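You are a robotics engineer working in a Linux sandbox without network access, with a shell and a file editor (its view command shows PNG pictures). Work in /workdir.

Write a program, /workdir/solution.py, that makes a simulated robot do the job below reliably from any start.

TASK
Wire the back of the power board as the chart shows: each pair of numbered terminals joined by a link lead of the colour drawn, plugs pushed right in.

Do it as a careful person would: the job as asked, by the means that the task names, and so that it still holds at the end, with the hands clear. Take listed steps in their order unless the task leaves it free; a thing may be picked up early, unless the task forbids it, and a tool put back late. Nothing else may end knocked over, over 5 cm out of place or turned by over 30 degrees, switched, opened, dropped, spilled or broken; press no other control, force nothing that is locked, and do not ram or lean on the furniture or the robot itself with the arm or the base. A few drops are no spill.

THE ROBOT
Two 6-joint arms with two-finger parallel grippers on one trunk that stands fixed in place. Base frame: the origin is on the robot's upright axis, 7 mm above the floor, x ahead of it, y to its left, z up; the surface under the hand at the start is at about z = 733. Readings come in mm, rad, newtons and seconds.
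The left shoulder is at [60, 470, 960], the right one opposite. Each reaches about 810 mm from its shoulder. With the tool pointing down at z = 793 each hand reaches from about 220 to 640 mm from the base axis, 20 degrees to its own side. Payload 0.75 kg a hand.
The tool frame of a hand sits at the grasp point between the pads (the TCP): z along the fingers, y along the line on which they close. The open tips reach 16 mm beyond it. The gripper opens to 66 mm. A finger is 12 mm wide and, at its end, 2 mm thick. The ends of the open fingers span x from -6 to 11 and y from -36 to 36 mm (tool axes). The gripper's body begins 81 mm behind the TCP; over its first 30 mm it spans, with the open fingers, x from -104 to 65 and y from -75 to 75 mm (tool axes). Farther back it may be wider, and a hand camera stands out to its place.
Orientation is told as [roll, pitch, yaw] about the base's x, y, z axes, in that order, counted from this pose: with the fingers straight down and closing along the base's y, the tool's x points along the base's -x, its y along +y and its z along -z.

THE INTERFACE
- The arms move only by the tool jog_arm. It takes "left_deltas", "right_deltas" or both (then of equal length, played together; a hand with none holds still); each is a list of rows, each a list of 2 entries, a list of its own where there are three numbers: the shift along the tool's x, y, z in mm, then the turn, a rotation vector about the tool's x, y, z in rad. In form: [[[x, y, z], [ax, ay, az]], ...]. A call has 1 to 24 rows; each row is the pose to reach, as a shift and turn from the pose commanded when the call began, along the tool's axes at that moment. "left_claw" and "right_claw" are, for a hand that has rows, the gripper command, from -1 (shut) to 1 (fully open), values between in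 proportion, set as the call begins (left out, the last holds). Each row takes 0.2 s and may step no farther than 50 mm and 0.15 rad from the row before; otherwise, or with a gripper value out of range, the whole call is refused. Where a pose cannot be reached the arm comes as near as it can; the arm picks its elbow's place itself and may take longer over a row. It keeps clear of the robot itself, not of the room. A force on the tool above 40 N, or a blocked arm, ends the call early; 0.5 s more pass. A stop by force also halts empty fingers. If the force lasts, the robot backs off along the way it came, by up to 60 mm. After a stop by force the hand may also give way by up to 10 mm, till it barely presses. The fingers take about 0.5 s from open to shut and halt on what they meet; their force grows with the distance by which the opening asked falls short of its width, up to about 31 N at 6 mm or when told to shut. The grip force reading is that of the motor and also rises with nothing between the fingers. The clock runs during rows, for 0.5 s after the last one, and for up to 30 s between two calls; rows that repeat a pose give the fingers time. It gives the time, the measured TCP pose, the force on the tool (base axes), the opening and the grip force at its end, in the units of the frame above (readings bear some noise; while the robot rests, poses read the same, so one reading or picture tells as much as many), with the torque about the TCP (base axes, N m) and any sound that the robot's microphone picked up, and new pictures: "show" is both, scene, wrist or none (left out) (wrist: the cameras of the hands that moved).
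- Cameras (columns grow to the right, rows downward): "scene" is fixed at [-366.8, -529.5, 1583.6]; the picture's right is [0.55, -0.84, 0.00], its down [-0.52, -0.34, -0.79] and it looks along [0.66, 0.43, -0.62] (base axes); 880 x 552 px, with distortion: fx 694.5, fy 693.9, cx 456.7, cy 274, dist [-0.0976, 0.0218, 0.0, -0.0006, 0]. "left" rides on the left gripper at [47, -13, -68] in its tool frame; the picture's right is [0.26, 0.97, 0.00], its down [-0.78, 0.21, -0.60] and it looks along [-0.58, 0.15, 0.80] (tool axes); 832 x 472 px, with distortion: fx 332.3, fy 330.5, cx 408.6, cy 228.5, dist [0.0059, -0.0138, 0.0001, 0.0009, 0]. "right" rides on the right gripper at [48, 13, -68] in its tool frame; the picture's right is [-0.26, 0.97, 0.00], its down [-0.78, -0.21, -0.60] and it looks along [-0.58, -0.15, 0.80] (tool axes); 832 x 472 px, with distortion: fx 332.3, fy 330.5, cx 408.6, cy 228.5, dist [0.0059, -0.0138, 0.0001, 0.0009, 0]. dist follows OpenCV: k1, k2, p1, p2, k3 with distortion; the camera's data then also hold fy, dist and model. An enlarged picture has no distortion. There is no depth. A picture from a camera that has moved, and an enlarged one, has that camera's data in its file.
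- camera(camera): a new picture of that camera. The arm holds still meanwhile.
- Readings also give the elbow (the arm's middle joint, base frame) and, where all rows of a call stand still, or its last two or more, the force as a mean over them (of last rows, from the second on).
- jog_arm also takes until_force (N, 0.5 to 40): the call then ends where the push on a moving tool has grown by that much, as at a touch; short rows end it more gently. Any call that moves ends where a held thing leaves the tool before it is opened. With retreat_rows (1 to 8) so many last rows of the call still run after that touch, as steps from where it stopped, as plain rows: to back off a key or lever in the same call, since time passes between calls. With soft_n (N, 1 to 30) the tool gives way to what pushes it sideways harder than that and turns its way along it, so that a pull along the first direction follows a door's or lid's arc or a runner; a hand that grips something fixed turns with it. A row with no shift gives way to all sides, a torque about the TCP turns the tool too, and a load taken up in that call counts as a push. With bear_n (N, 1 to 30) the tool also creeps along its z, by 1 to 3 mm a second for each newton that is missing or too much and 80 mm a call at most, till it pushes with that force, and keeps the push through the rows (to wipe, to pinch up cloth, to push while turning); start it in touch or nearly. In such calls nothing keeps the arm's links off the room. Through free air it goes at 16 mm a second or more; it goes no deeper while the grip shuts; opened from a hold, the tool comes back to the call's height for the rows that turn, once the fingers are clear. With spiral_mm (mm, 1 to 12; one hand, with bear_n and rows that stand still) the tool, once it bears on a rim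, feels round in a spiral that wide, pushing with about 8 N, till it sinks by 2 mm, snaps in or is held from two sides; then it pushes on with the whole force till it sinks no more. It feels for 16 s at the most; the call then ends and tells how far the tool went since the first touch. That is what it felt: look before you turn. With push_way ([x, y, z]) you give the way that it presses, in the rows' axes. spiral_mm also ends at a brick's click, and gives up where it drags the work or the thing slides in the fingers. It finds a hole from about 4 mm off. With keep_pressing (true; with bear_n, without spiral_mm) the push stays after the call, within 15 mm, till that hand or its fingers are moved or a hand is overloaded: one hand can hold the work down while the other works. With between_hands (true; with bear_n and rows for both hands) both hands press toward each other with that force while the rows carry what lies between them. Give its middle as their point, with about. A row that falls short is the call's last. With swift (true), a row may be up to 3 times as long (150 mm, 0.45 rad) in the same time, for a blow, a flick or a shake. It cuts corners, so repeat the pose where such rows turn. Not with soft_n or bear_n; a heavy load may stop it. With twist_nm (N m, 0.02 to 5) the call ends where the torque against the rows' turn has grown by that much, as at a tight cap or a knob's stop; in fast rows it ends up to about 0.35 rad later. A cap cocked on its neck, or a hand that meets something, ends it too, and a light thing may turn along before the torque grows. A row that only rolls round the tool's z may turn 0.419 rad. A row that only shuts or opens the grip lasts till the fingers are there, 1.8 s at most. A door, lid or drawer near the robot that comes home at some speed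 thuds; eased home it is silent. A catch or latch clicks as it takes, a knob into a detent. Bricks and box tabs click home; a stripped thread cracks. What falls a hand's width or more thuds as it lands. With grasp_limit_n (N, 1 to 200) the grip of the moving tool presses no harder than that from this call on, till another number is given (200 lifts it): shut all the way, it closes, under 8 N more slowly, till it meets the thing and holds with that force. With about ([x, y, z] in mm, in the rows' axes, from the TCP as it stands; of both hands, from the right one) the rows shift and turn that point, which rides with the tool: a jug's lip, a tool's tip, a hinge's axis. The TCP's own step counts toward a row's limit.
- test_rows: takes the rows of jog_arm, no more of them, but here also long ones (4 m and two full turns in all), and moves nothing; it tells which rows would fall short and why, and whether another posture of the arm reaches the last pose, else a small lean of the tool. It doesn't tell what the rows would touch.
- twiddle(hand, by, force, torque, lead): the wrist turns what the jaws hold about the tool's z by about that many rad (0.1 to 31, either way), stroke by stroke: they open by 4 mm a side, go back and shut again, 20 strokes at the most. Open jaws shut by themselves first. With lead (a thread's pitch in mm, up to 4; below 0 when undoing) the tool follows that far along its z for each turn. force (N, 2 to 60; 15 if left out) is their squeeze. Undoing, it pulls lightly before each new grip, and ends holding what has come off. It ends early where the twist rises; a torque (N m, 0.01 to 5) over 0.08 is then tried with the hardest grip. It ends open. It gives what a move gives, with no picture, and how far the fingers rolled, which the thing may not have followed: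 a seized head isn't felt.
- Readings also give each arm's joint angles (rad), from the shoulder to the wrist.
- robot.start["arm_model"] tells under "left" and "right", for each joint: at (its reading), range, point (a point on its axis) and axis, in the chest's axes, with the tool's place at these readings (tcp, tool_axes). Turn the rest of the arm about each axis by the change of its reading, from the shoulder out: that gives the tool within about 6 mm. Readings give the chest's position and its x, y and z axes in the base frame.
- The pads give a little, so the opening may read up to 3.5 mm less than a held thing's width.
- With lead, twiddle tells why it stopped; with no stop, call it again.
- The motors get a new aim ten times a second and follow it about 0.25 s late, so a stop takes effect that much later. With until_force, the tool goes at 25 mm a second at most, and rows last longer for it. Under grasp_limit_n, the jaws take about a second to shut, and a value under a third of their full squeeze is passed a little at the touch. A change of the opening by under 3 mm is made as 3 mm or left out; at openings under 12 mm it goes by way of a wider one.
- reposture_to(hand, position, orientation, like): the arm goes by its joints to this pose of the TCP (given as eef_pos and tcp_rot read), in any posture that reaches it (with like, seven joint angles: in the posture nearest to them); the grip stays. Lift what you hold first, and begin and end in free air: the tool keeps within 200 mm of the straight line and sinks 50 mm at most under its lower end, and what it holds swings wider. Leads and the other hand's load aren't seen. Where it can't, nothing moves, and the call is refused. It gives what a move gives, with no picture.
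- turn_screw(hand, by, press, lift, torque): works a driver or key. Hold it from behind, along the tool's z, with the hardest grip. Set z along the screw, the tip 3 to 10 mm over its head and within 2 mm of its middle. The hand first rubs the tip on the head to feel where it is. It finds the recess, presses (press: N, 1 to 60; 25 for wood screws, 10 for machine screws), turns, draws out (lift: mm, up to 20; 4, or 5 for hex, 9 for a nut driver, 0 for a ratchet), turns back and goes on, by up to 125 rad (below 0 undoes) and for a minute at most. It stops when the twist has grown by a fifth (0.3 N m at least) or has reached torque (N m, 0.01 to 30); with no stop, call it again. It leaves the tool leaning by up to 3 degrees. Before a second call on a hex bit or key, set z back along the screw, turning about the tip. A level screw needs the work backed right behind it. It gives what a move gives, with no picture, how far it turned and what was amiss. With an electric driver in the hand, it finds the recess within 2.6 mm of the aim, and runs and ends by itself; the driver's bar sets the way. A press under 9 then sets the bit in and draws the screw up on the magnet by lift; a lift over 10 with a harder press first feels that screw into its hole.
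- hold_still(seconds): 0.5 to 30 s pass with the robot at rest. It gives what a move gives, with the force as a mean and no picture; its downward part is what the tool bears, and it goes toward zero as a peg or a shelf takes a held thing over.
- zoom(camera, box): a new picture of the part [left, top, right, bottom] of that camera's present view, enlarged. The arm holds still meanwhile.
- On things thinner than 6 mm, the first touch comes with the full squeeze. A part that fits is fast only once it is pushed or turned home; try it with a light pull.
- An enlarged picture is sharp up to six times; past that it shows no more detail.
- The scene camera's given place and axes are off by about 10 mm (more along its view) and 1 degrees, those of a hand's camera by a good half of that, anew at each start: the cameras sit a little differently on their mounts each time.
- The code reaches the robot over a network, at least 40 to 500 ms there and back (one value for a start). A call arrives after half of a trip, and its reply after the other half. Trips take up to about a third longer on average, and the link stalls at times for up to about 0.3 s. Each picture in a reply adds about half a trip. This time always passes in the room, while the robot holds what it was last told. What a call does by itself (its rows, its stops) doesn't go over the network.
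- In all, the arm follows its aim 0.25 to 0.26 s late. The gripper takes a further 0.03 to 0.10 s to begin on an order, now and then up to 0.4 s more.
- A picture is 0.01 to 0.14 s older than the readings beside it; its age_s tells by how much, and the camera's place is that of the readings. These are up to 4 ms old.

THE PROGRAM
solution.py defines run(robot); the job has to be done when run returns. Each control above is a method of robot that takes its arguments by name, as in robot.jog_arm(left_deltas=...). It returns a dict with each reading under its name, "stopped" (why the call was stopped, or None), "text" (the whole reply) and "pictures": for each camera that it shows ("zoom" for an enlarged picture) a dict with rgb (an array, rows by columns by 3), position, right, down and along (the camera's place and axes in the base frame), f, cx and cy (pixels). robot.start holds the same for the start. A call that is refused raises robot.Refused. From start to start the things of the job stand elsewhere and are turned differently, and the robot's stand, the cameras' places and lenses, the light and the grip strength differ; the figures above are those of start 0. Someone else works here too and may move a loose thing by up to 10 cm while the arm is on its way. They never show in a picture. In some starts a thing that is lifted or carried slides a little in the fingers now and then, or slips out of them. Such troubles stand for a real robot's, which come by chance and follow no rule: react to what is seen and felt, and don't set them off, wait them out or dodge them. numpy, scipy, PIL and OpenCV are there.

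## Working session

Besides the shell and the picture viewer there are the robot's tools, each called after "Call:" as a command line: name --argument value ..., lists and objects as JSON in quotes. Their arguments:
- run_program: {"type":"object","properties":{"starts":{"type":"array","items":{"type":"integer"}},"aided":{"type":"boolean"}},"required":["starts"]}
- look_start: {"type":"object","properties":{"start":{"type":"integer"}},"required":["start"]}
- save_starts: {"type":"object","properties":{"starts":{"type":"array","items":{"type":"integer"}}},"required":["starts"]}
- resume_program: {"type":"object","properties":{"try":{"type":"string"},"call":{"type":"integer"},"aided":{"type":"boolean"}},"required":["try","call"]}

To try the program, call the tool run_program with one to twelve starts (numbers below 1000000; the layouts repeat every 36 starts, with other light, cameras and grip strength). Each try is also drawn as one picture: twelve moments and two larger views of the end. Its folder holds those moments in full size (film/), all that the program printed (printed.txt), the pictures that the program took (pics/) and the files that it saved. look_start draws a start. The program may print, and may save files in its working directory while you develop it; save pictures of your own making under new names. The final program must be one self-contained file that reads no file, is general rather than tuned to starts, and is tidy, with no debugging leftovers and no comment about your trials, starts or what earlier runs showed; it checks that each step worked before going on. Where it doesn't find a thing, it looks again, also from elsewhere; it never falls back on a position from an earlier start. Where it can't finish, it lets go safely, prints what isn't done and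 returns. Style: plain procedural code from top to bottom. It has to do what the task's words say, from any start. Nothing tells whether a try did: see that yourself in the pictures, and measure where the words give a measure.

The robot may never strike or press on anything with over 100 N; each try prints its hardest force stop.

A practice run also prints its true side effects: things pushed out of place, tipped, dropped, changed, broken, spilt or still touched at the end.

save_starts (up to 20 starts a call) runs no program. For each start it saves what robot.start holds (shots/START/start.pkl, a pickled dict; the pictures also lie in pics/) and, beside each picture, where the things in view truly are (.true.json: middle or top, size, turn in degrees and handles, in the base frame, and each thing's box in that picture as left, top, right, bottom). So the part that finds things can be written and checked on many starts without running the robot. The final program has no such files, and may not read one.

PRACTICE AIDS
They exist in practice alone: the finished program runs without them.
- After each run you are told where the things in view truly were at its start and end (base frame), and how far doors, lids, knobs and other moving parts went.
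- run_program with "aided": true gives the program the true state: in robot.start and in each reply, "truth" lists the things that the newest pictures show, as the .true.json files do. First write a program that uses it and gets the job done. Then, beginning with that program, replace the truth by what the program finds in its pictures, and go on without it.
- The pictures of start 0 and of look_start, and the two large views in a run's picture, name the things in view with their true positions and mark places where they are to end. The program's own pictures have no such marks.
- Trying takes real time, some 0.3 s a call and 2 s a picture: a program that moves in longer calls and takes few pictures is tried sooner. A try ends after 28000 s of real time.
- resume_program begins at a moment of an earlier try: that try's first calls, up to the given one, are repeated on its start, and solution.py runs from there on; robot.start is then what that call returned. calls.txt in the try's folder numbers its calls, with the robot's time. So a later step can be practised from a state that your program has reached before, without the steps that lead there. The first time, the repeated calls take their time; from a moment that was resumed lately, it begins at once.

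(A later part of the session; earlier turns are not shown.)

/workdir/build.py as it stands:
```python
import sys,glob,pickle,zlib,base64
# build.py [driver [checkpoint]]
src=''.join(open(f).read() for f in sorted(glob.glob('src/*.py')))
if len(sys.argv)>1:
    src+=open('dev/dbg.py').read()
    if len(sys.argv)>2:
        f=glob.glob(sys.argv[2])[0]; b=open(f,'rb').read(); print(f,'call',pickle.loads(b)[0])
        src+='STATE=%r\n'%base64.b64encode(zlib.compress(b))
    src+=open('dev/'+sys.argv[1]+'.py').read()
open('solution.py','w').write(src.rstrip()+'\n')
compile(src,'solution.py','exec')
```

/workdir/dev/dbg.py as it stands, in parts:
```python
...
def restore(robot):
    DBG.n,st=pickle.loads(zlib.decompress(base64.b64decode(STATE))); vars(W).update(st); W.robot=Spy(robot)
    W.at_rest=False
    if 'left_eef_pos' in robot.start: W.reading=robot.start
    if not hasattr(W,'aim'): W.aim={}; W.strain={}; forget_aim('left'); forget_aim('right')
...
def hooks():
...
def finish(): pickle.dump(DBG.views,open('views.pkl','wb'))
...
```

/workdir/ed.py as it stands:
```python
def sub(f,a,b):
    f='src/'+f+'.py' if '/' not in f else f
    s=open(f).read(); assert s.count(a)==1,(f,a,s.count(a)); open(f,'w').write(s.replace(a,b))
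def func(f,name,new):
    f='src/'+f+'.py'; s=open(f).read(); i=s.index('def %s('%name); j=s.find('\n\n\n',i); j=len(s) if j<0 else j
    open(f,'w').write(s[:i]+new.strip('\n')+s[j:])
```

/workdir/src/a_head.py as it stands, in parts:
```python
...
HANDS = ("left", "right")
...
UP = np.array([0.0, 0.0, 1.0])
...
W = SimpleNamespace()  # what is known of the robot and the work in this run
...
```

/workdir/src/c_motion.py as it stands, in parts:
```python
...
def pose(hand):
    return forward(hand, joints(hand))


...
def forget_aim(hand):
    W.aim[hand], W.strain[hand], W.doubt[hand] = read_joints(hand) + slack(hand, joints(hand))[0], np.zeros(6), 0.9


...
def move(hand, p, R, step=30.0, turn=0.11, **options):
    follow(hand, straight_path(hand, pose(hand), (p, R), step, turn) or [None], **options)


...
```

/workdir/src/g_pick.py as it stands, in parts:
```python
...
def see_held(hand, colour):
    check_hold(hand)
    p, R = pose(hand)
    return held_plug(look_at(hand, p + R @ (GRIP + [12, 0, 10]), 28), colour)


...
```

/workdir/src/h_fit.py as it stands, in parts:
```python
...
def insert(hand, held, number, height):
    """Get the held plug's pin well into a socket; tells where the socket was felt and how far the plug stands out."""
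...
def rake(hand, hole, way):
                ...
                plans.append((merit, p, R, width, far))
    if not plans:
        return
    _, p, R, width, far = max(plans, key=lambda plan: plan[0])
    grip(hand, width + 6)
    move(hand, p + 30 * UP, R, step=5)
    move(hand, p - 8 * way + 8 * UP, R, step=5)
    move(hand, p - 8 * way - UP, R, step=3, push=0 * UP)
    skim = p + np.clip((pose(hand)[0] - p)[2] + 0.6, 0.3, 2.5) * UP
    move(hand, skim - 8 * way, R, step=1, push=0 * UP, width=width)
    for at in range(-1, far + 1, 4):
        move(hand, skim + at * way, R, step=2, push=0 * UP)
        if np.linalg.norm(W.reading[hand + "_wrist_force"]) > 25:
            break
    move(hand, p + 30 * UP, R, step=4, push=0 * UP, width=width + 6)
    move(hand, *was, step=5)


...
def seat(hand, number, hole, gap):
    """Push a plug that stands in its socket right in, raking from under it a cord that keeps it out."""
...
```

Call:
resume_program --try "039_start20" --call 270 --aided true

```text
start 20: the program ran to its end; ended at 461 s after 48 calls; force stops 0; side effects: none; picture: runs/043_start20/film.png
truly, at the start (base frame, mm): yellow link lead middle [676.0, 336.0, 734.0]; yellow link plug middle [609.0, 375.0, 737.0], turned 67.0 degrees; yellow link plug middle [601.0, 324.0, 737.0], turned 118.0 degrees; green link lead middle [432.0, 224.0, 745.0]; green link plug middle [311.0, 251.0, 748.0], turned 89.0 degrees; green link plug middle [340.0, 215.0, 748.0], turned 76.0 degrees; red link lead middle [343.0, 143.0, 748.0]; red link plug middle [334.0, 193.0, 748.0], turned 43.0 degrees; red link plug middle [295.0, 215.0, 748.0], turned 29.0 degrees; black link lead middle [416.0, 115.0, 745.0]; black link plug middle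 [305.0, 121.0, 748.0], turned 89.0 degrees; black link plug middle [303.0, 92.0, 748.0], turned 87.0 degrees; yellow link lead middle [605.0, -683.0, 734.0]; yellow link plug middle [553.0, -625.0, 737.0], turned 53.0 degrees; yellow link plug middle [534.0, -650.0, 737.0], turned 53.0 degrees; black link lead middle [405.0, -369.0, 745.0]
truly, at the end (base frame, mm): yellow link lead middle [676.0, 336.0, 734.0]; yellow link plug middle [609.0, 375.0, 737.0], turned 67.0 degrees; yellow link plug middle [601.0, 324.0, 737.0], turned 118.0 degrees; green link lead middle [432.0, 224.0, 745.0]; green link plug middle [311.0, 252.0, 748.0], turned 90.0 degrees; green link plug middle [340.0, 215.0, 748.0], turned 75.0 degrees; red link lead middle [441.0, -26.0, 858.0]; red link plug middle [431.0, -46.0, 791.0], turned -106.0 degrees; red link plug middle [444.0, 3.0, 791.0], turned 28.0 degrees; black link lead middle [416.0, 115.0, 745.0]; black link plug middle [304.0, 122.0, 748.0], turned 89.0 degrees; black link plug middle [303.0, 92.0, 748.0], turned 86.0 degrees; yellow link lead middle [404.0, -132.0, 792.0]; yellow link plug middle [426.0, -150.0, 791.0], turned 102.0 degrees; yellow link plug middle [293.0, -129.0, 751.0], turned -110.0 degrees; black link lead middle [405.0, -369.0, 745.0]
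[215] rake [0.26 0.97]
```

```bash
cd /workdir && cut -c1-130 runs/043_start20/say.txt | sed -n '10,60p' | grep -v "push \[ *-\?[036]\. *-\?[036]\. *-[1-3][0-9]"; cat > dev/e23.py <<'E'
def run(robot):
    restore(robot); hooks(); W.pressed=set(W.home); h,N,col='right',9,'yellow'
    for k in HANDS: forget_aim(k)
    seat(h,N,*insert(h,see_held(h,col),N,18)); finish()
E
python3 build.py e23 runs/039_start20/ck_w1.pkl
```

```text
[213]    at [ 18.08 -30.73  10.5 ] miss [-0.19  0.41 -0.31] push [0. 0. 0.] F [-0.5, -0.6, 0.7] w 5.3
[213] PRESS right gap 3.13 lean 0.43 w 5.72 d 491 F 0.7 was 3.0
[215] FLUSH 9 False
[215] !! rake [0.26 0.97]
[217]    at [ 13.89 -39.87  11.34] miss [ 0.12 -1.15  0.34] push None F [-5.2, -5.8, 1.5] w 17.4
[218]    at [ 12.69 -45.53 -10.57] miss [0.76 0.98 0.43] push None F [0.0, 1.3, 2.2] w 17.4
[219]    at [ 12.78 -46.4  -18.18] miss [0.81 0.1  1.82] push [0. 0. 0.] F [2.0, 1.9, 10.1] w 16.9
[220]    at [ 11.82 -48.31 -18.2 ] miss [-0.23 -1.77 -0.63] push [0. 0. 0.] F [2.6, 3.7, -3.5] w 12.0
[221]    at [ 13.34 -47.18 -17.96] miss [-0.49 -7.46 -0.4 ] push [0. 0. 0.] F [-11.6, -12.2, 5.6] w 12.0
[222]    at [ 14.57 -42.13 -18.09] miss [-0.08 -6.33 -0.53] push [0. 0. 0.] F [-8.7, -11.8, 6.3] w 12.5
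[223]    at [ 15.12 -37.48 -18.14] miss [-0.37 -5.57 -0.58] push [0. 0. 0.] F [-9.5, -9.8, 6.3] w 10.6
[224]    at [ 15.89 -33.63 -18.07] miss [-0.47 -5.63 -0.51] push [0. 0. 0.] F [-11.8, -12.1, 6.9] w 10.8
[225]    at [ 17.78 -30.38 -17.91] miss [ 0.52 -6.32 -0.35] push [0. 0. 0.] F [-12.1, -12.8, 8.4] w 11.8
[226]    at [ 13.89 -39.09   9.84] miss [ 0.15 -0.37 -1.16] push [0. 0. 0.] F [5.9, 6.0, -2.8] w 17.8
[227]    at [ 16.81 -30.82  10.85] miss [-1.22 -0.12  0.2 ] push None F [5.2, 5.8, -3.0] w 17.8
[229]    at [ 17.56 -31.63  10.29] miss [-0.77 -1.11 -1.13] push None F [-2.6, -2.9, 1.2] w 14.8
[230]    at [ 18.28 -31.19  11.41] miss [-0.03 -0.69 -0.01] push None F [-3.1, -3.2, -0.1] w 14.8
[240]    at [ 16.37 -30.53   9.33] miss [-0.2   0.08 -0.21] push [0. 0. 0.] F [-1.7, -1.6, 0.0] w 4.5
[240] PRESS right gap -0.19 lean 0.43 w 4.86 d 491 F 0.0 was 3.1
[242] FLUSH 9 True
[243] back [-30. -13. -15.] 0.44 0.44
[244]    at [-11.91 -44.02  -6.61] miss [ 0.64  0.46 -0.96] push None F [4.5, 4.0, -2.6] w 14.6
[245]    at [-15.03 -44.33   2.52] miss [-0.55  1.1  -0.44] push None F [4.0, 3.9, -4.1] w 14.6
[246]    at [-16.61 -46.44  12.56] miss [0.36 0.35 0.02] push None F [3.9, 4.4, -4.2] w 14.6
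[247]    at [-19.55 -48.65  22.12] miss [-0.09 -0.45 -0.  ] push None F [3.4, 4.3, -3.8] w 14.6
[248]    at [-21.92 -49.67  31.13] miss [ 0.07 -0.09 -0.57] push None F [3.4, 4.1, -3.3] w 14.6
[248] SEATED 9 True [([426.0, -150.0, 791.0], 0)]
runs/039_start20/ck_w1.pkl call 200
```

Call:
resume_program --try "039_start20" --call 237 --aided true

```text
start 20: the program ran to its end; ended at 405 s after 36 calls; force stops 0; side effects: none; picture: runs/044_start20/film.png
truly, at the start (base frame, mm): yellow link lead middle [676.0, 336.0, 734.0]; yellow link plug middle [609.0, 375.0, 737.0], turned 67.0 degrees; yellow link plug middle [601.0, 324.0, 737.0], turned 118.0 degrees; green link lead middle [432.0, 224.0, 745.0]; green link plug middle [311.0, 251.0, 748.0], turned 89.0 degrees; green link plug middle [340.0, 215.0, 748.0], turned 76.0 degrees; red link lead middle [343.0, 143.0, 748.0]; red link plug middle [334.0, 193.0, 748.0], turned 43.0 degrees; red link plug middle [295.0, 215.0, 748.0], turned 29.0 degrees; black link lead middle [416.0, 115.0, 745.0]; black link plug middle [305.0, 121.0, 748.0], turned 89.0 degrees; black link plug middle [303.0, 92.0, 748.0], turned 87.0 degrees; yellow link lead middle [605.0, -683.0, 734.0]; yellow link plug middle [553.0, -625.0, 737.0], turned 53.0 degrees; yellow link plug middle [534.0, -650.0, 737.0], turned 53.0 degrees; black link lead middle [405.0, -369.0, 745.0]
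truly, at the end (base frame, mm): yellow link lead middle [676.0, 336.0, 734.0]; yellow link plug middle [609.0, 375.0, 737.0], turned 67.0 degrees; yellow link plug middle [601.0, 324.0, 737.0], turned 118.0 degrees; green link lead middle [432.0, 224.0, 745.0]; green link plug middle [311.0, 251.0, 748.0], turned 90.0 degrees; green link plug middle [340.0, 215.0, 748.0], turned 76.0 degrees; red link lead middle [440.0, -26.0, 858.0]; red link plug middle [430.0, -47.0, 791.0], turned -106.0 degrees; red link plug middle [443.0, 2.0, 791.0], turned 28.0 degrees; black link lead middle [416.0, 115.0, 745.0]; black link plug middle [304.0, 122.0, 748.0], turned 89.0 degrees; black link plug middle [303.0, 92.0, 748.0], turned 87.0 degrees; yellow link lead middle [400.0, -143.0, 792.0]; yellow link plug middle [425.0, -151.0, 791.0], turned 138.0 degrees; yellow link plug middle [290.0, -126.0, 751.0], turned -149.0 degrees; black link lead middle [405.0, -369.0, 745.0]
```

```bash
cd /workdir && cut -c1-130 runs/044_start20/say.txt | grep -v "push \[ *-\?[036]\. *-\?[036]\. *-[1-3][0-9]" | head -40
```

```text
[202] held angle 26 y -0.2 out 15.6 tip [15.49 -0.33 37.06] s31 w 8.0 world y-256 t1 truth[425.0, -150.0, 815.0] y103.0 t1
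[203]    at [ 11.28 -30.9   14.64] miss [-5.34 -2.85 -7.62] push None F [-1.6, -0.1, 1.0] w 8.0
[204]    at [ 16.39 -27.01  16.57] miss [-0.05  0.81  0.31] push None F [-3.9, -2.1, 1.9] w 8.0
[206] held angle 25 y -0.1 out 16.8 tip [14.75 -0.4  38.72] s50 w 8.0 world y-12 t1 truth[425.0, -149.0, 816.0] y137.0 t0
[206] ring 9 [0.25 0.41 0.  ]
[207]    at [ 13.03 -34.6   14.53] miss [ 0.15 -0.33 -0.9 ] push None F [5.9, 4.8, -3.1] w 8.0
[208]    at [ 12.31 -34.03  11.03] miss [-0.53  0.28  0.6 ] push None F [1.5, -0.2, 2.0] w 8.0
[209]    at [ 12.82 -33.5    4.95] miss [-0.01  0.78  1.52] push [0. 0. 0.] F [-2.7, -1.9, 6.3] w 8.0
[210]    at [ 13.29 -33.04   4.89] miss [0.48 1.23 3.97] push [0. 0. 0.] F [-5.0, -4.0, 10.4] w 8.0
[211]    at [ 14.04 -34.3    8.38] miss [ 0.68 -1.31 -0.5 ] push [0. 0. 0.] F [0.6, 0.0, -4.5] w 8.0
[212]    at [ 16.67 -28.84   8.19] miss [ 0.32 -0.7   0.31] push None F [-3.3, -4.0, 1.1] w 8.0
[213]    at [ 16.61 -28.32   1.81] miss [ 0.28 -0.17  0.43] push [-0.  -0.  -1.5] F [-0.6, 0.2, 5.4] w 8.0
[214]    at [ 16.34 -28.16  -1.43] miss [-0.27  0.17 -0.73] push [-0. -0. -4.] F [2.2, 1.4, 7.8] w 8.0
[215]    at [ 16.6  -28.32  -3.79] miss [-0.01 -0.    0.15] push [-0. -0. -8.] F [-4.0, -2.2, 15.1] w 8.0
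[216]    at [ 16.51 -28.23  -3.9 ] miss [-0.08  0.09 -0.11] push [0. 0. 0.] F [0.7, 0.2, 3.9] w 8.0
[216] LANDED [ 0.28 -0.16 -8.67]
[218]    at [ 17.61 -28.16  13.15] miss [ 0.48 -0.33  0.49] push None F [1.1, 0.2, -4.3] w 15.0
[228]    at [ 15.62 -28.7    8.94] miss [-0.13  0.27 -0.43] push [0. 0. 0.] F [1.0, 0.8, 4.0] w 5.0
[228] PRESS right gap 0.69 lean 0.44 w 5.40 d 492 F 4.0 was 4.3
[230] FLUSH 9 True
[231] back [-17. -27. -16.] 0.45 0.45
[232]    at [ -0.33 -57.9   -8.81] miss [-0.26 -0.36 -1.83] push None F [5.2, 4.5, -3.4] w 15.1
[233]    at [ -2.85 -60.54  -0.13] miss [-1.06  0.   -0.87] push None F [3.6, 3.5, -3.4] w 15.1
[234]    at [ -3.64 -63.35   8.89] miss [-0.4  -0.23 -1.39] push None F [3.7, 3.8, -4.6] w 15.1
[235]    at [ -5.21 -65.28  18.99] miss [-0.49  0.43 -0.84] push None F [4.8, 3.8, -3.7] w 15.1
[236]    at [ -6.33 -67.48  28.55] miss [-0.13  0.82 -0.83] push None F [4.2, 3.1, -4.3] w 15.1
[236] SEATED 9 True [([425.0, -151.0, 791.0], 2)]
```

```bash
cd /workdir && cat > /tmp/e1.py <<'E'
from ed import *
sub('h_fit','''    skim = p + np.clip((pose(hand)[0] - p)[2] + 0.6, 0.3, 2.5) * UP
    move(hand, skim - 8 * way, R, step=1, push=0 * UP, width=width)
''','''    skim = p + np.clip((pose(hand)[0] - p)[2] + 1.1, 0.3, 2.8) * UP
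    move(hand, skim - 8 * way + UP, R, step=1, push=0 * UP, width=width)
''')
E
PYTHONPATH=. python3 /tmp/e1.py; python3 build.py full; rm -rf tmp/src045; cp -r src tmp/src045
```

```text
(no output)
```

Call:
run_program --starts '[7,1,8,11,13,16,17,18,19,21,22,23]' --aided true

```text
start 7: the program ran to its end; ended at 1972 s after 1319 calls; force stops 0; side effects: none; picture: runs/045_start7/film.png
truly, at the start (base frame, mm): yellow link lead middle [589.0, 401.0, 739.0]; yellow link plug middle [534.0, 454.0, 741.0], turned 52.0 degrees; yellow link plug middle [514.0, 429.0, 741.0], turned 52.0 degrees; green link lead middle [482.0, 242.0, 749.0]; green link plug middle [390.0, 265.0, 752.0], turned 128.0 degrees; green link plug middle [361.0, 237.0, 752.0], turned 84.0 degrees; red link lead middle [464.0, 168.0, 750.0]; red link plug middle [398.0, 201.0, 752.0], turned 64.0 degrees; red link plug middle [399.0, 164.0, 752.0], turned 98.0 degrees; black link lead middle [457.0, 113.0, 749.0]; black link plug middle [332.0, 147.0, 752.0], turned 41.0 degrees; black link plug middle [376.0, 96.0, 752.0], turned 112.0 degrees; yellow link lead middle [676.0, -605.0, 739.0]; yellow link plug middle [599.0, -590.0, 741.0], turned 91.0 degrees; yellow link plug middle [600.0, -622.0, 741.0], turned 91.0 degrees; black link lead middle [477.0, -373.0, 749.0]
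truly, at the end (base frame, mm): yellow link lead middle [488.0, -130.0, 863.0]; yellow link plug middle [462.0, -82.0, 795.0], turned 80.0 degrees; yellow link plug middle [478.0, -188.0, 795.0], turned 143.0 degrees; green link lead middle [447.0, -103.0, 809.0]; green link plug middle [476.0, -223.0, 795.0], turned -133.0 degrees; green link plug middle [441.0, 20.0, 795.0], turned 165.0 degrees; red link lead middle [503.0, -26.0, 849.0]; red link plug middle [479.0, -31.0, 795.0], turned -129.0 degrees; red link plug middle [493.0, 17.0, 795.0], turned 41.0 degrees; black link lead middle [427.0, -115.0, 807.0]; black link plug middle [437.0, -186.0, 795.0], turned -29.0 degrees; black link plug middle [445.0, -133.0, 795.0], turned 83.0 degrees; yellow link lead middle [474.0, -98.0, 809.0]; yellow link plug middle [474.0, -134.0, 795.0], turned 110.0 degrees; yellow link plug middle [488.0, -83.0, 795.0], turned -108.0 degrees; black link lead middle [449.0, -105.0, 808.0]
[501] sweep [1. 0.]
[561] Socket 6: the right hand lost its plug
[881] Socket 13: a plug sits askew in the fingers
[1174] sweep [-1.    0.01]
[1297] All seven links are plugged in.
[1319] END z 795.0 odd {2: None, 5: None, 6: None, 14: None}

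start 1: the program ran to its end; ended at 2196 s after 1465 calls; force stops 0; side effects: none; picture: runs/045_start1/film.png
truly, at the start (base frame, mm): yellow link lead middle [718.0, 501.0, 732.0]; yellow link plug middle [652.0, 546.0, 735.0], turned 67.0 degrees; yellow link plug middle [639.0, 516.0, 735.0], turned 67.0 degrees; green link lead middle [478.0, 468.0, 744.0]; green link plug middle [363.0, 466.0, 747.0], turned 99.0 degrees; green link plug middle [367.0, 435.0, 747.0], turned 95.0 degrees; red link lead middle [461.0, 403.0, 744.0]; red link plug middle [390.0, 425.0, 747.0], turned 95.0 degrees; red link plug middle [396.0, 355.0, 747.0], turned 110.0 degrees; black link lead middle [490.0, 338.0, 744.0]; black link plug middle [379.0, 329.0, 747.0], turned 100.0 degrees; black link plug middle [400.0, 241.0, 747.0], turned 121.0 degrees; yellow link lead middle [594.0, -442.0, 732.0]; yellow link plug middle [505.0, -420.0, 735.0], turned 94.0 degrees; yellow link plug middle [531.0, -487.0, 735.0], turned 93.0 degrees; black link lead middle [562.0, -141.0, 744.0]
truly, at the end (base frame, mm): yellow link lead middle [718.0, 501.0, 732.0]; yellow link plug middle [652.0, 546.0, 735.0], turned 67.0 degrees; yellow link plug middle [639.0, 516.0, 735.0], turned 67.0 degrees; green link lead middle [509.0, 105.0, 802.0]; green link plug middle [570.0, -27.0, 792.0], turned 36.0 degrees; green link plug middle [491.0, 222.0, 792.0], turned 72.0 degrees; red link lead middle [573.0, 201.0, 824.0]; red link plug middle [540.0, 176.0, 792.0], turned -86.0 degrees; red link plug middle [545.0, 229.0, 792.0], turned 89.0 degrees; black link lead middle [506.0, 124.0, 806.0]; black link plug middle [518.0, 226.0, 792.0], turned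 44.0 degrees; black link plug middle [527.0, -32.0, 792.0], turned 83.0 degrees; yellow link lead middle [541.0, 79.0, 823.0]; yellow link plug middle [531.0, 119.0, 792.0], turned -162.0 degrees; yellow link plug middle [566.0, 11.0, 792.0], turned -110.0 degrees; black link lead middle [506.0, 49.0, 793.0]
[246] Socket 8: a plug was not where it had been seen
[269] Socket 8: a plug was not where it had been seen
[293] Socket 8: a plug was not where it had been seen
[316] Socket 8: a plug was not where it had been seen
[340] Socket 8: a plug was not where it had been seen
[364] Socket 8: a plug was not where it had been seen
[392] Socket 8: a plug was not where it had been seen
[416] Socket 8: a plug was not where it had been seen
[444] Socket 8: a plug was not where it had been seen
[473] Socket 8: a plug was not where it had been seen
[557] sweep [-0.3   0.95]
[665] Socket 11: a plug's tail could not be taken
[676] revisit 11
[1424] Socket 12: the left hand lost its plug
[1444] Stopped: the board has left its place
[1444] Not done: 8 to 9 (yellow), 10 to 12 (black)
[1465] END z 792.0 odd {5: None, 6: None, 8: None, 9: None, 10: None, 12: None}

start 8: the program ran to its end; ended at 2113 s after 1250 calls; force stops 0; side effects: none; picture: runs/045_start8/film.png
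truly, at the start (base frame, mm): yellow link lead middle [627.0, 507.0, 748.0]; yellow link plug middle [550.0, 487.0, 751.0], turned 116.0 degrees; yellow link plug middle [564.0, 458.0, 751.0], turned 116.0 degrees; green link lead middle [430.0, 367.0, 760.0]; green link plug middle [331.0, 395.0, 763.0], turned 96.0 degrees; green link plug middle [305.0, 361.0, 763.0], turned 89.0 degrees; red link lead middle [359.0, 340.0, 760.0]; red link plug middle [282.0, 330.0, 763.0], turned 124.0 degrees; red link plug middle [310.0, 316.0, 763.0], turned 130.0 degrees; black link lead middle [435.0, 244.0, 760.0]; black link plug middle [321.0, 274.0, 763.0], turned 114.0 degrees; black link plug middle [324.0, 213.0, 763.0], turned 103.0 degrees; yellow link lead middle [666.0, -489.0, 748.0]; yellow link plug middle [593.0, -522.0, 751.0], turned 125.0 degrees; yellow link plug middle [611.0, -548.0, 751.0], turned 125.0 degrees; black link lead middle [428.0, -214.0, 763.0]
truly, at the end (base frame, mm): yellow link lead middle [479.0, -8.0, 827.0]; yellow link plug middle [450.0, -26.0, 808.0], turned -82.0 degrees; yellow link plug middle [461.0, 29.0, 808.0], turned 68.0 degrees; green link lead middle [411.0, 13.0, 817.0]; green link plug middle [457.0, -120.0, 808.0], turned 35.0 degrees; green link plug middle [404.0, 136.0, 808.0], turned 80.0 degrees; red link lead middle [484.0, 96.0, 854.0]; red link plug middle [459.0, 136.0, 808.0], turned 81.0 degrees; red link plug middle [448.0, 84.0, 808.0], turned 60.0 degrees; black link lead middle [416.0, 34.0, 826.0]; black link plug middle [432.0, 136.0, 808.0], turned 14.0 degrees; black link plug middle [414.0, -120.0, 808.0], turned 99.0 degrees; yellow link lead middle [451.0, -20.0, 831.0]; yellow link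 plug middle [456.0, -83.0, 808.0], turned 102.0 degrees; yellow link plug middle [433.0, 29.0, 808.0], turned -178.0 degrees; black link lead middle [433.0, -96.0, 841.0]
[1149] sweep [0.42 0.91]
[1161] sweep [-0.49 -0.87]
[1173] sweep [0.52 0.85]
[1229] All seven links are plugged in.
[1250] END z 808.0 odd {5: None, 6: None, 10: None, 12: None}

start 11: the program ran to its end; ended at 1936 s after 1467 calls; force stops 0; side effects: none; picture: runs/045_start11/film.png
truly, at the start (base frame, mm): yellow link lead middle [454.0, 575.0, 743.0]; yellow link plug middle [383.0, 546.0, 746.0], turned 118.0 degrees; yellow link plug middle [398.0, 517.0, 746.0], turned 118.0 degrees; green link lead middle [441.0, 356.0, 756.0]; green link plug middle [345.0, 374.0, 758.0], turned 93.0 degrees; green link plug middle [326.0, 355.0, 758.0], turned 104.0 degrees; red link lead middle [410.0, 278.0, 755.0]; red link plug middle [364.0, 329.0, 758.0], turned 48.0 degrees; red link plug middle [345.0, 303.0, 758.0], turned 29.0 degrees; black link lead middle [427.0, 262.0, 756.0]; black link plug middle [309.0, 235.0, 758.0], turned 133.0 degrees; black link plug middle [333.0, 219.0, 758.0], turned 91.0 degrees; yellow link lead middle [709.0, -346.0, 743.0]; yellow link plug middle [629.0, -394.0, 746.0], turned 142.0 degrees; yellow link plug middle [672.0, -393.0, 746.0], turned 117.0 degrees; black link lead middle [479.0, -218.0, 755.0]
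truly, at the end (base frame, mm): yellow link lead middle [499.0, 7.0, 872.0]; yellow link plug middle [482.0, -20.0, 802.0], turned -125.0 degrees; yellow link plug middle [491.0, 35.0, 802.0], turned 60.0 degrees; green link lead middle [447.0, 24.0, 814.0]; green link plug middle [432.0, 137.0, 803.0], turned 60.0 degrees; green link plug middle [492.0, -112.0, 802.0], turned -113.0 degrees; red link lead middle [511.0, 107.0, 846.0]; red link plug middle [477.0, 88.0, 802.0], turned -150.0 degrees; red link plug middle [486.0, 140.0, 802.0], turned 81.0 degrees; black link lead middle [437.0, 33.0, 811.0]; black link plug middle [450.0, -114.0, 802.0], turned 52.0 degrees; black link plug middle [459.0, 138.0, 802.0], turned 80.0 degrees; yellow link lead middle [485.0, -20.0, 853.0]; yellow link plug middle [490.0, -76.0, 802.0], turned 59.0 degrees; yellow link plug middle [464.0, 33.0, 802.0], turned -119.0 degrees; black link lead middle [437.0, -79.0, 808.0]
[324] Socket 9: stopped in row 2 (left hand): the held thing left the tool; 
[439] Socket 11: stopped in row 14 (right hand): the held thing left the too
[556] Socket 7: a plug sits awkwardly in the fingers
[811] Socket 6: the fingers slid off a plug's tail
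[825] revisit 6
[1388] sweep [0.81 0.59]
[1446] All seven links are plugged in.
[1467] END z 802.0 odd {5: None, 6: None, 10: None, 12: None}

start 13: the program ran to its end; ended at 1675 s after 1230 calls; force stops 0; side effects: none; picture: runs/045_start13/film.png
truly, at the start (base frame, mm): yellow link lead middle [719.0, 560.0, 746.0]; yellow link plug middle [661.0, 601.0, 749.0], turned 87.0 degrees; yellow link plug middle [634.0, 568.0, 749.0], turned 71.0 degrees; green link lead middle [476.0, 340.0, 758.0]; green link plug middle [388.0, 353.0, 761.0], turned 126.0 degrees; green link plug middle [380.0, 376.0, 760.0], turned 111.0 degrees; red link lead middle [425.0, 302.0, 758.0]; red link plug middle [337.0, 338.0, 761.0], turned 70.0 degrees; red link plug middle [385.0, 267.0, 761.0], turned 84.0 degrees; black link lead middle [461.0, 242.0, 758.0]; black link plug middle [346.0, 254.0, 761.0], turned 92.0 degrees; black link plug middle [346.0, 223.0, 761.0], turned 92.0 degrees; yellow link lead middle [643.0, -473.0, 746.0]; yellow link plug middle [564.0, -469.0, 749.0], turned 98.0 degrees; yellow link plug middle [569.0, -500.0, 749.0], turned 98.0 degrees; black link lead middle [461.0, -205.0, 759.0]
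truly, at the end (base frame, mm): yellow link lead middle [529.0, 2.0, 835.0]; yellow link plug middle [488.0, -14.0, 804.0], turned -137.0 degrees; yellow link plug middle [498.0, 40.0, 804.0], turned 70.0 degrees; green link lead middle [456.0, 34.0, 835.0]; green link plug middle [497.0, -104.0, 804.0], turned -54.0 degrees; green link plug middle [442.0, 141.0, 804.0], turned 44.0 degrees; red link lead middle [524.0, 111.0, 844.0]; red link plug middle [495.0, 143.0, 804.0], turned 93.0 degrees; red link plug middle [485.0, 92.0, 804.0], turned 85.0 degrees; black link lead middle [452.0, 43.0, 819.0]; black link plug middle [455.0, -105.0, 804.0], turned 62.0 degrees; black link plug middle [468.0, 142.0, 804.0], turned 6.0 degrees; yellow link lead middle [514.0, -9.0, 847.0]; yellow link plug middle [496.0, -68.0, 804.0], turned 110.0 degrees; yellow link plug middle [472.0, 39.0, 804.0], turned -108.0 degrees; black link lead middle [454.0, -86.0, 823.0]
[886] sweep [-0.27 -0.96]
[901] sweep [0.44 0.9 ]
[1209] All seven links are plugged in.
[1230] END z 804.0 odd {5: None, 6: None, 10: None, 12: None}

start 16: the program ran to its end; ended at 2059 s after 1484 calls; force stops 0; side effects: none; picture: runs/045_start16/film.png
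truly, at the start (base frame, mm): yellow link lead middle [720.0, 620.0, 737.0]; yellow link plug middle [659.0, 656.0, 739.0], turned 88.0 degrees; yellow link plug middle [637.0, 583.0, 739.0], turned 125.0 degrees; green link lead middle [492.0, 372.0, 748.0]; green link plug middle [402.0, 359.0, 751.0], turned 141.0 degrees; green link plug middle [391.0, 374.0, 751.0], turned 137.0 degrees; red link lead middle [422.0, 276.0, 750.0]; red link plug middle [392.0, 325.0, 751.0], turned 62.0 degrees; red link plug middle [356.0, 323.0, 751.0], turned 49.0 degrees; black link lead middle [466.0, 276.0, 748.0]; black link plug middle [364.0, 252.0, 751.0], turned 88.0 degrees; black link plug middle [365.0, 222.0, 751.0], turned 99.0 degrees; yellow link plug middle [609.0, -485.0, 739.0], turned 67.0 degrees; yellow link plug middle [596.0, -514.0, 739.0], turned 66.0 degrees; black link lead middle [503.0, -225.0, 748.0]; black link plug middle [425.0, -189.0, 751.0], turned 118.0 degrees
truly, at the end (base frame, mm): yellow link lead middle [503.0, 25.0, 810.0]; yellow link plug middle [506.0, -14.0, 794.0], turned 42.0 degrees; yellow link plug middle [516.0, 39.0, 794.0], turned 39.0 degrees; green link lead middle [468.0, 32.0, 801.0]; green link plug middle [460.0, 140.0, 794.0], turned 155.0 degrees; green link plug middle [514.0, -104.0, 794.0], turned -93.0 degrees; red link lead middle [531.0, 110.0, 851.0]; red link plug middle [503.0, 91.0, 794.0], turned -129.0 degrees; red link plug middle [513.0, 142.0, 794.0], turned 60.0 degrees; black link lead middle [470.0, 39.0, 806.0]; black link plug middle [473.0, -105.0, 794.0], turned -37.0 degrees; black link plug middle [487.0, 141.0, 794.0], turned 64.0 degrees; yellow link lead middle [535.0, -12.0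, 844.0]; yellow link plug middle [489.0, 39.0, 794.0], turned 101.0 degrees; yellow link plug middle [513.0, -68.0, 794.0], turned 89.0 degrees; black link lead middle [457.0, -57.0, 799.0]
[344] sweep [-0.43 -0.9 ]
[356] sweep [-0.41 -0.91]
[368] sweep [0.41 0.91]
[527] sweep [-0.91 -0.41]
[702] Socket 5: a plug sits awkwardly in the fingers
[894] Socket 3: a plug's place stayed unclear
[1121] sweep [ 0.07 -1.  ]
[1133] sweep [ 0.09 -1.  ]
[1148] sweep [ 0.23 -0.97]
[1416] rake [0.73 0.68]
[1463] All seven links are plugged in.
[1484] END z 794.0 odd {5: None, 6: None, 10: None}

start 17: the program ran to its end; ended at 1873 s after 1418 calls; force stops 1, the hardest at 40 N; side effects: none; picture: runs/045_start17/film.png
truly, at the start (base frame, mm): yellow link lead middle [705.0, 343.0, 751.0]; yellow link plug middle [645.0, 395.0, 753.0], turned 61.0 degrees; yellow link plug middle [629.0, 367.0, 753.0], turned 61.0 degrees; green link lead middle [465.0, 280.0, 761.0]; green link plug middle [347.0, 249.0, 765.0], turned 140.0 degrees; green link plug middle [377.0, 246.0, 765.0], turned 83.0 degrees; red link lead middle [455.0, 197.0, 762.0]; red link plug middle [412.0, 200.0, 765.0], turned 142.0 degrees; red link plug middle [374.0, 179.0, 765.0], turned 88.0 degrees; black link lead middle [494.0, 114.0, 762.0]; black link plug middle [416.0, 134.0, 765.0], turned 143.0 degrees; black link plug middle [384.0, 126.0, 765.0], turned 32.0 degrees; yellow link lead middle [574.0, -653.0, 751.0]; yellow link plug middle [531.0, -570.0, 753.0], turned 36.0 degrees; yellow link plug middle [492.0, -700.0, 753.0], turned 119.0 degrees; black link lead middle [491.0, -322.0, 762.0]
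truly, at the end (base frame, mm): yellow link lead middle [498.0, -138.0, 826.0]; yellow link plug middle [479.0, -86.0, 809.0], turned 30.0 degrees; yellow link plug middle [493.0, -196.0, 809.0], turned 125.0 degrees; green link lead middle [462.0, -98.0, 819.0]; green link plug middle [491.0, -233.0, 809.0], turned -30.0 degrees; green link plug middle [459.0, 20.0, 809.0], turned 146.0 degrees; red link lead middle [522.0, -20.0, 870.0]; red link plug middle [498.0, -33.0, 809.0], turned -111.0 degrees; red link plug middle [512.0, 17.0, 809.0], turned 42.0 degrees; black link lead middle [478.0, -122.0, 848.0]; black link plug middle [461.0, -139.0, 809.0], turned 173.0 degrees; black link plug middle [451.0, -194.0, 809.0], turned -148.0 degrees; yellow link lead middle [496.0, -125.0, 826.0]; yellow link plug middle [506.0, -88.0, 809.0], turned -62.0 degrees; yellow link plug middle [491.0, -141.0, 809.0], turned 115.0 degrees; black link lead middle [459.0, -115.0, 826.0]
[351] sweep [ 0.35 -0.94]
[1082] Socket 10: the right hand lost its plug
[1119] Socket 10: stopped in row 1 (right hand): the force on the tool passed
[1123] SNAG
[1202] sweep [-1.   -0.05]
[1314] sweep [0.96 0.3 ]
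[1326] sweep [0.96 0.3 ]
[1338] sweep [-0.96 -0.3 ]
[1396] All seven links are plugged in.
[1418] END z 809.0 odd {2: None, 5: None, 6: None, 14: None}

start 18: the program ran to its end; ended at 3604 s after 2201 calls; force stops 0; side effects: pw kit is still touched; pw black2 lead is still touched; picture: runs/045_start18/film.png
truly, at the start (base frame, mm): yellow link lead middle [697.0, 502.0, 734.0]; yellow link plug middle [627.0, 467.0, 736.0], turned 128.0 degrees; yellow link plug middle [646.0, 442.0, 736.0], turned 128.0 degrees; green link lead middle [474.0, 284.0, 745.0]; green link plug middle [359.0, 299.0, 748.0], turned 90.0 degrees; green link plug middle [360.0, 269.0, 748.0], turned 90.0 degrees; red link lead middle [465.0, 255.0, 747.0]; red link plug middle [392.0, 251.0, 748.0], turned 103.0 degrees; red link plug middle [416.0, 198.0, 748.0], turned 133.0 degrees; black link lead middle [452.0, 175.0, 745.0]; black link plug middle [378.0, 178.0, 748.0], turned 78.0 degrees; black link plug middle [342.0, 89.0, 748.0], turned 140.0 degrees; yellow link lead middle [616.0, -622.0, 734.0]; yellow link plug middle [558.0, -551.0, 736.0], turned 47.0 degrees; yellow link plug middle [544.0, -623.0, 736.0], turned 51.0 degrees; black link lead middle [475.0, -274.0, 745.0]
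truly, at the end (base frame, mm): yellow link lead middle [516.0, -101.0, 848.0]; yellow link plug middle [499.0, -155.0, 791.0], turned -165.0 degrees; yellow link plug middle [478.0, -48.0, 790.0], turned -57.0 degrees; green link lead middle [471.0, -67.0, 814.0]; green link plug middle [499.0, -190.0, 791.0], turned 1.0 degrees; green link plug middle [451.0, 52.0, 791.0], turned 133.0 degrees; red link lead middle [528.0, 23.0, 822.0]; red link plug middle [492.0, 4.0, 791.0], turned -127.0 degrees; red link plug middle [504.0, 53.0, 791.0], turned 103.0 degrees; black link lead middle [434.0, -27.0, 792.0]; black link plug middle [463.0, -100.0, 791.0], turned -172.0 degrees; black link plug middle [399.0, -148.0, 749.0], turned -113.0 degrees; yellow link lead middle [497.0, -85.0, 808.0]; yellow link plug middle [493.0, -101.0, 791.0], turned 107.0 degrees; yellow link plug middle [504.0, -48.0, 791.0], turned -172.0 degrees; black link lead middle [450.0, -91.0, 798.0]
12: stopped in row 14 (right hand): the held thing left the too
[1475] Socket 12: stopped in row 14 (right hand): the held thing left the too
[1521] Socket 12: stopped in row 14 (right hand): the held thing left the too
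[1573] Socket 12: a plug sits askew in the fingers
[1622] Socket 12: stopped in row 14 (right hand): the held thing left the too
[1669] Socket 12: stopped in row 14 (right hand): the held thing left the too
[1715] Socket 12: stopped in row 12 (right hand): the held thing left the too
[1770] Socket 12: stopped in row 14 (right hand): the held thing left the too
[1817] Socket 12: a plug sits askew in the fingers
[1868] Socket 12: stopped in row 14 (right hand): the held thing left the too
[1922] Socket 12: a plug sits askew in the fingers
[1972] Socket 12: stopped in row 14 (right hand): the held thing left the too
[2028] Socket 12: stopped in row 14 (right hand): the held thing left the too
[2085] Socket 12: stopped in row 10 (right hand): the held thing left the too
[2153] Socket 12: stopped in row 14 (right hand): the held thing left the too
Traceback (most recent call last):
  File "solution.py", line 1894, in run
    _run(Spy(robot))
    ~~~~^^^^^^^^^^^^
  File "solution.py", line 1721, in run
    wire(lead)
    ~~~~^^^^^^
  File "solution.py", line 1812, in g
    r=f(*a,**k)
  File "solution.py", line 1686, in wire
    fit_plug(lead, number)
    ~~~~~~~~^^^^^^^^^^^^^^
  File "solution.py", line 1812, in g
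    r=f(*a,**k)
  File "solution.py", line 1634, in fit_plug
    if not pick(hand, plug) or hand != lead.hand:
           ~~~~^^^^^^^^^^^^
  File "solution.py", line 1812, in g
    r=f(*a,**k)
  File "solution.py", line 1812, in g
    r=f(*a,**k)
  File "solution.py", line 1146, in pick
    relax(hand)
    ~~~~~^^^^^^
  File "solution.py", line 238, in relax
    follow(hand, [joints(hand)] * 3, push=0 * UP)
    ~~~~~~^^^^^^^^^^^^^^^^^^^^^^^^^^^^^^^^^^^^^^^
  File "solution.py", line 1812, in g
    r=f(*a,**k)
  File "solution.py", line 224, in follow
    jog(hand, [(R.T @ (a - p), to_rotvec(R.T @ A)) for a, A in poses[first + 1:first + 25]], **options)
    ~~~^^^^^^^^^^^^^^^^^^^^^^^^^^^^^^^^^^^^^^^^^^^^^^^^^^^^^^^^^^^^^^^^^^^^^^^^^^^^^^^^^^^^^^^^^^^^^^^^
  File "solution.py", line 183, in jog
    W.reading = W.robot.jog_arm(**options)
                ~~~~~~~~~~~~~~~^^^^^^^^^^^
  File "solution.py", line 1736, in f
    if DBG.n>2200: raise TimeoutError('call cap')
                   ^^^^^^^^^^^^^^^^^^^^^^^^^^^^^^
TimeoutError: call cap

start 19: the program ran to its end; ended at 1954 s after 1273 calls; force stops 0; side effects: none; picture: runs/045_start19/film.png
truly, at the start (base frame, mm): yellow link lead middle [646.0, 579.0, 748.0]; yellow link plug middle [573.0, 548.0, 751.0], turned 124.0 degrees; yellow link plug middle [591.0, 522.0, 751.0], turned 124.0 degrees; green link lead middle [516.0, 295.0, 760.0]; green link plug middle [432.0, 331.0, 762.0], turned 64.0 degrees; green link plug middle [393.0, 323.0, 762.0], turned 94.0 degrees; red link lead middle [463.0, 278.0, 759.0]; red link plug middle [379.0, 303.0, 762.0], turned 84.0 degrees; red link plug middle [424.0, 270.0, 762.0], turned 46.0 degrees; black link lead middle [462.0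, 195.0, 759.0]; black link plug middle [353.0, 245.0, 762.0], turned 45.0 degrees; black link plug middle [358.0, 189.0, 762.0], turned 90.0 degrees; yellow link lead middle [440.0, -527.0, 748.0]; yellow link plug middle [397.0, -470.0, 751.0], turned 60.0 degrees; yellow link plug middle [346.0, -540.0, 751.0], turned 105.0 degrees; black link lead middle [433.0, -237.0, 762.0]
truly, at the end (base frame, mm): yellow link lead middle [518.0, -50.0, 852.0]; yellow link plug middle [479.0, 11.0, 806.0], turned 29.0 degrees; yellow link plug middle [493.0, -98.0, 806.0], turned 39.0 degrees; green link lead middle [468.0, -3.0, 828.0]; green link plug middle [491.0, -134.0, 806.0], turned -11.0 degrees; green link plug middle [460.0, 115.0, 806.0], turned 45.0 degrees; red link lead middle [502.0, 89.0, 825.0]; red link plug middle [498.0, 63.0, 806.0], turned -39.0 degrees; red link plug middle [512.0, 112.0, 806.0], turned 71.0 degrees; black link lead middle [461.0, 24.0, 828.0]; black link plug middle [486.0, 114.0, 806.0], turned 167.0 degrees; black link plug middle [449.0, -131.0, 806.0], turned -32.0 degrees; yellow link lead middle [538.0, -17.0, 846.0]; yellow link plug middle [491.0, -43.0, 806.0], turned 126.0 degrees; yellow link plug middle [506.0, 9.0, 806.0], turned -73.0 degrees; black link lead middle [441.0, -88.0, 815.0]
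[1252] All seven links are plugged in.
[1273] END z 806.0 odd {5: None, 6: None, 10: None, 12: None}

start 21: the program ran to its end; ended at 1816 s after 1220 calls; force stops 0; side effects: none; picture: runs/045_start21/film.png
truly, at the start (base frame, mm): yellow link lead middle [629.0, 438.0, 741.0]; yellow link plug middle [573.0, 494.0, 744.0], turned 87.0 degrees; yellow link plug middle [544.0, 438.0, 744.0], turned 66.0 degrees; green link lead middle [454.0, 239.0, 754.0]; green link plug middle [426.0, 279.0, 756.0], turned 135.0 degrees; green link plug middle [332.0, 271.0, 756.0], turned 112.0 degrees; red link lead middle [418.0, 201.0, 753.0]; red link plug middle [351.0, 229.0, 756.0], turned 81.0 degrees; red link plug middle [346.0, 198.0, 756.0], turned 81.0 degrees; black link lead middle [461.0, 125.0, 754.0]; black link plug middle [383.0, 156.0, 757.0], turned 129.0 degrees; black link plug middle [334.0, 130.0, 756.0], turned 80.0 degrees; yellow link lead middle [600.0, -639.0, 741.0]; yellow link plug middle [519.0, -645.0, 744.0], turned 112.0 degrees; yellow link plug middle [531.0, -675.0, 744.0], turned 112.0 degrees; black link lead middle [367.0, -344.0, 753.0]
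truly, at the end (base frame, mm): yellow link lead middle [449.0, -147.0, 847.0]; yellow link plug middle [429.0, -201.0, 802.0], turned -24.0 degrees; yellow link plug middle [426.0, -86.0, 802.0], turned -71.0 degrees; green link lead middle [412.0, -96.0, 817.0]; green link plug middle [422.0, -238.0, 802.0], turned 15.0 degrees; green link plug middle [416.0, 25.0, 802.0], turned 166.0 degrees; red link lead middle [478.0, -23.0, 860.0]; red link plug middle [450.0, -34.0, 802.0], turned -136.0 degrees; red link plug middle [471.0, 16.0, 802.0], turned 49.0 degrees; black link lead middle [384.0, -140.0, 813.0]; black link plug middle [386.0, -194.0, 802.0], turned -40.0 degrees; black link plug middle [401.0, -138.0, 802.0], turned 160.0 degrees; yellow link lead middle [439.0, -125.0, 818.0]; yellow link plug middle [453.0, -91.0, 802.0], turned -43.0 degrees; yellow link plug middle [432.0, -143.0, 802.0], turned 115.0 degrees; black link lead middle [405.0, -108.0, 817.0]
[280] sweep [ 0.15 -0.99]
[1070] sweep [0.9  0.43]
[1197] All seven links are plugged in.
[1220] END z 802.0 odd {2: None, 5: None, 6: None, 14: None}

start 22: the program ran to its end; ended at 2379 s after 1666 calls; force stops 0; side effects: none; picture: runs/045_start22/film.png
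truly, at the start (base frame, mm): yellow link lead middle [577.0, 480.0, 740.0]; yellow link plug middle [502.0, 453.0, 743.0], turned 121.0 degrees; yellow link plug middle [519.0, 426.0, 743.0], turned 121.0 degrees; green link lead middle [388.0, 345.0, 752.0]; green link plug middle [273.0, 354.0, 755.0], turned 93.0 degrees; green link plug middle [274.0, 323.0, 755.0], turned 93.0 degrees; red link lead middle [347.0, 274.0, 752.0]; red link plug middle [276.0, 286.0, 755.0], turned 93.0 degrees; red link plug middle [278.0, 255.0, 755.0], turned 93.0 degrees; black link lead middle [389.0, 233.0, 752.0]; black link plug middle [290.0, 197.0, 755.0], turned 89.0 degrees; black link plug middle [281.0, 186.0, 755.0], turned 97.0 degrees; yellow link lead middle [561.0, -528.0, 740.0]; yellow link plug middle [492.0, -583.0, 743.0], turned 139.0 degrees; yellow link plug middle [535.0, -591.0, 743.0], turned 128.0 degrees; black link lead middle [454.0, -265.0, 752.0]
truly, at the end (base frame, mm): yellow link lead middle [448.0, -50.0, 864.0]; yellow link plug middle [441.0, -109.0, 799.0], turned -152.0 degrees; yellow link plug middle [413.0, 0.0, 799.0], turned -15.0 degrees; green link lead middle [393.0, -11.0, 816.0]; green link plug middle [381.0, 104.0, 799.0], turned 55.0 degrees; green link plug middle [442.0, -146.0, 799.0], turned -144.0 degrees; red link lead middle [463.0, 72.0, 844.0]; red link plug middle [435.0, 107.0, 799.0], turned 52.0 degrees; red link plug middle [426.0, 55.0, 799.0], turned 77.0 degrees; black link lead middle [234.0, -63.0, 748.0]; black link plug middle [345.0, -124.0, 755.0], turned -148.0 degrees; black link plug middle [298.0, -36.0, 755.0], turned -173.0 degrees; yellow link lead middle [392.0, 1.0, 800.0]; yellow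 link plug middle [315.0, -41.0, 755.0], turned 149.0 degrees; yellow link plug middle [432.0, -53.0, 799.0], turned 137.0 degrees; black link lead middle [386.0, -42.0, 826.0]
[476] Socket 8: a plug's place stayed unclear
[535] Socket 8: a plug's place stayed unclear
[937] sweep [-0.16 -0.99]
[1028] sweep [ 0.59 -0.8 ]
[1624] Socket 10: stopped in row 6 (right hand): the held thing left the tool
[1644] Stopped: the board has left its place
[1644] Not done: 8 to 9 (yellow), 10 to 12 (black)
[1666] END z 799.0 odd {2: None, 5: None, 6: None, 8: None, 10: None, 12: None, 14: None}

start 23: the program ran to its end; ended at 2028 s after 1322 calls; force stops 1, the hardest at 41 N; side effects: none; picture: runs/045_start23/film.png
truly, at the start (base frame, mm): yellow link lead middle [540.0, 508.0, 749.0]; yellow link plug middle [481.0, 562.0, 752.0], turned 59.0 degrees; yellow link plug middle [465.0, 534.0, 752.0], turned 59.0 degrees; green link lead middle [473.0, 290.0, 761.0]; green link plug middle [401.0, 316.0, 763.0], turned 154.0 degrees; green link plug middle [367.0, 323.0, 763.0], turned 35.0 degrees; red link lead middle [419.0, 263.0, 761.0]; red link plug middle [348.0, 275.0, 763.0], turned 93.0 degrees; red link plug middle [350.0, 245.0, 763.0], turned 93.0 degrees; black link lead middle [473.0, 213.0, 761.0]; black link plug middle [352.0, 209.0, 763.0], turned 94.0 degrees; black link plug middle [376.0, 160.0, 763.0], turned 131.0 degrees; yellow link lead middle [596.0, -592.0, 749.0]; yellow link plug middle [530.0, -548.0, 752.0], turned 67.0 degrees; yellow link plug middle [518.0, -577.0, 752.0], turned 67.0 degrees; black link lead middle [484.0, -249.0, 760.0]
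truly, at the end (base frame, mm): yellow link lead middle [501.0, -53.0, 877.0]; yellow link plug middle [511.0, -119.0, 808.0], turned 136.0 degrees; yellow link plug middle [485.0, -10.0, 808.0], turned -80.0 degrees; green link lead middle [464.0, -23.0, 816.0]; green link plug middle [512.0, -156.0, 808.0], turned 85.0 degrees; green link plug middle [453.0, 94.0, 808.0], turned 81.0 degrees; red link lead middle [521.0, 64.0, 870.0]; red link plug middle [498.0, 45.0, 808.0], turned -128.0 degrees; red link plug middle [507.0, 97.0, 808.0], turned 53.0 degrees; black link lead middle [440.0, -115.0, 811.0]; black link plug middle [472.0, -65.0, 808.0], turned 147.0 degrees; black link plug middle [468.0, -121.0, 808.0], turned 110.0 degrees; yellow link lead middle [521.0, -44.0, 866.0]; yellow link plug middle [503.0, -63.0, 808.0], turned 117.0 degrees; yellow link plug middle [512.0, -8.0, 808.0], turned -91.0 degrees; black link lead middle [461.0, -48.0, 819.0]
[1036] sweep [ 0.09 -1.  ]
[1149] sweep [0.23 0.97]
[1161] sweep [0.3  0.95]
[1173] sweep [-0.34 -0.94]
[1301] All seven links are plugged in.
[1322] END z 808.0 odd {2: None, 5: None, 6: None, 14: None}
```

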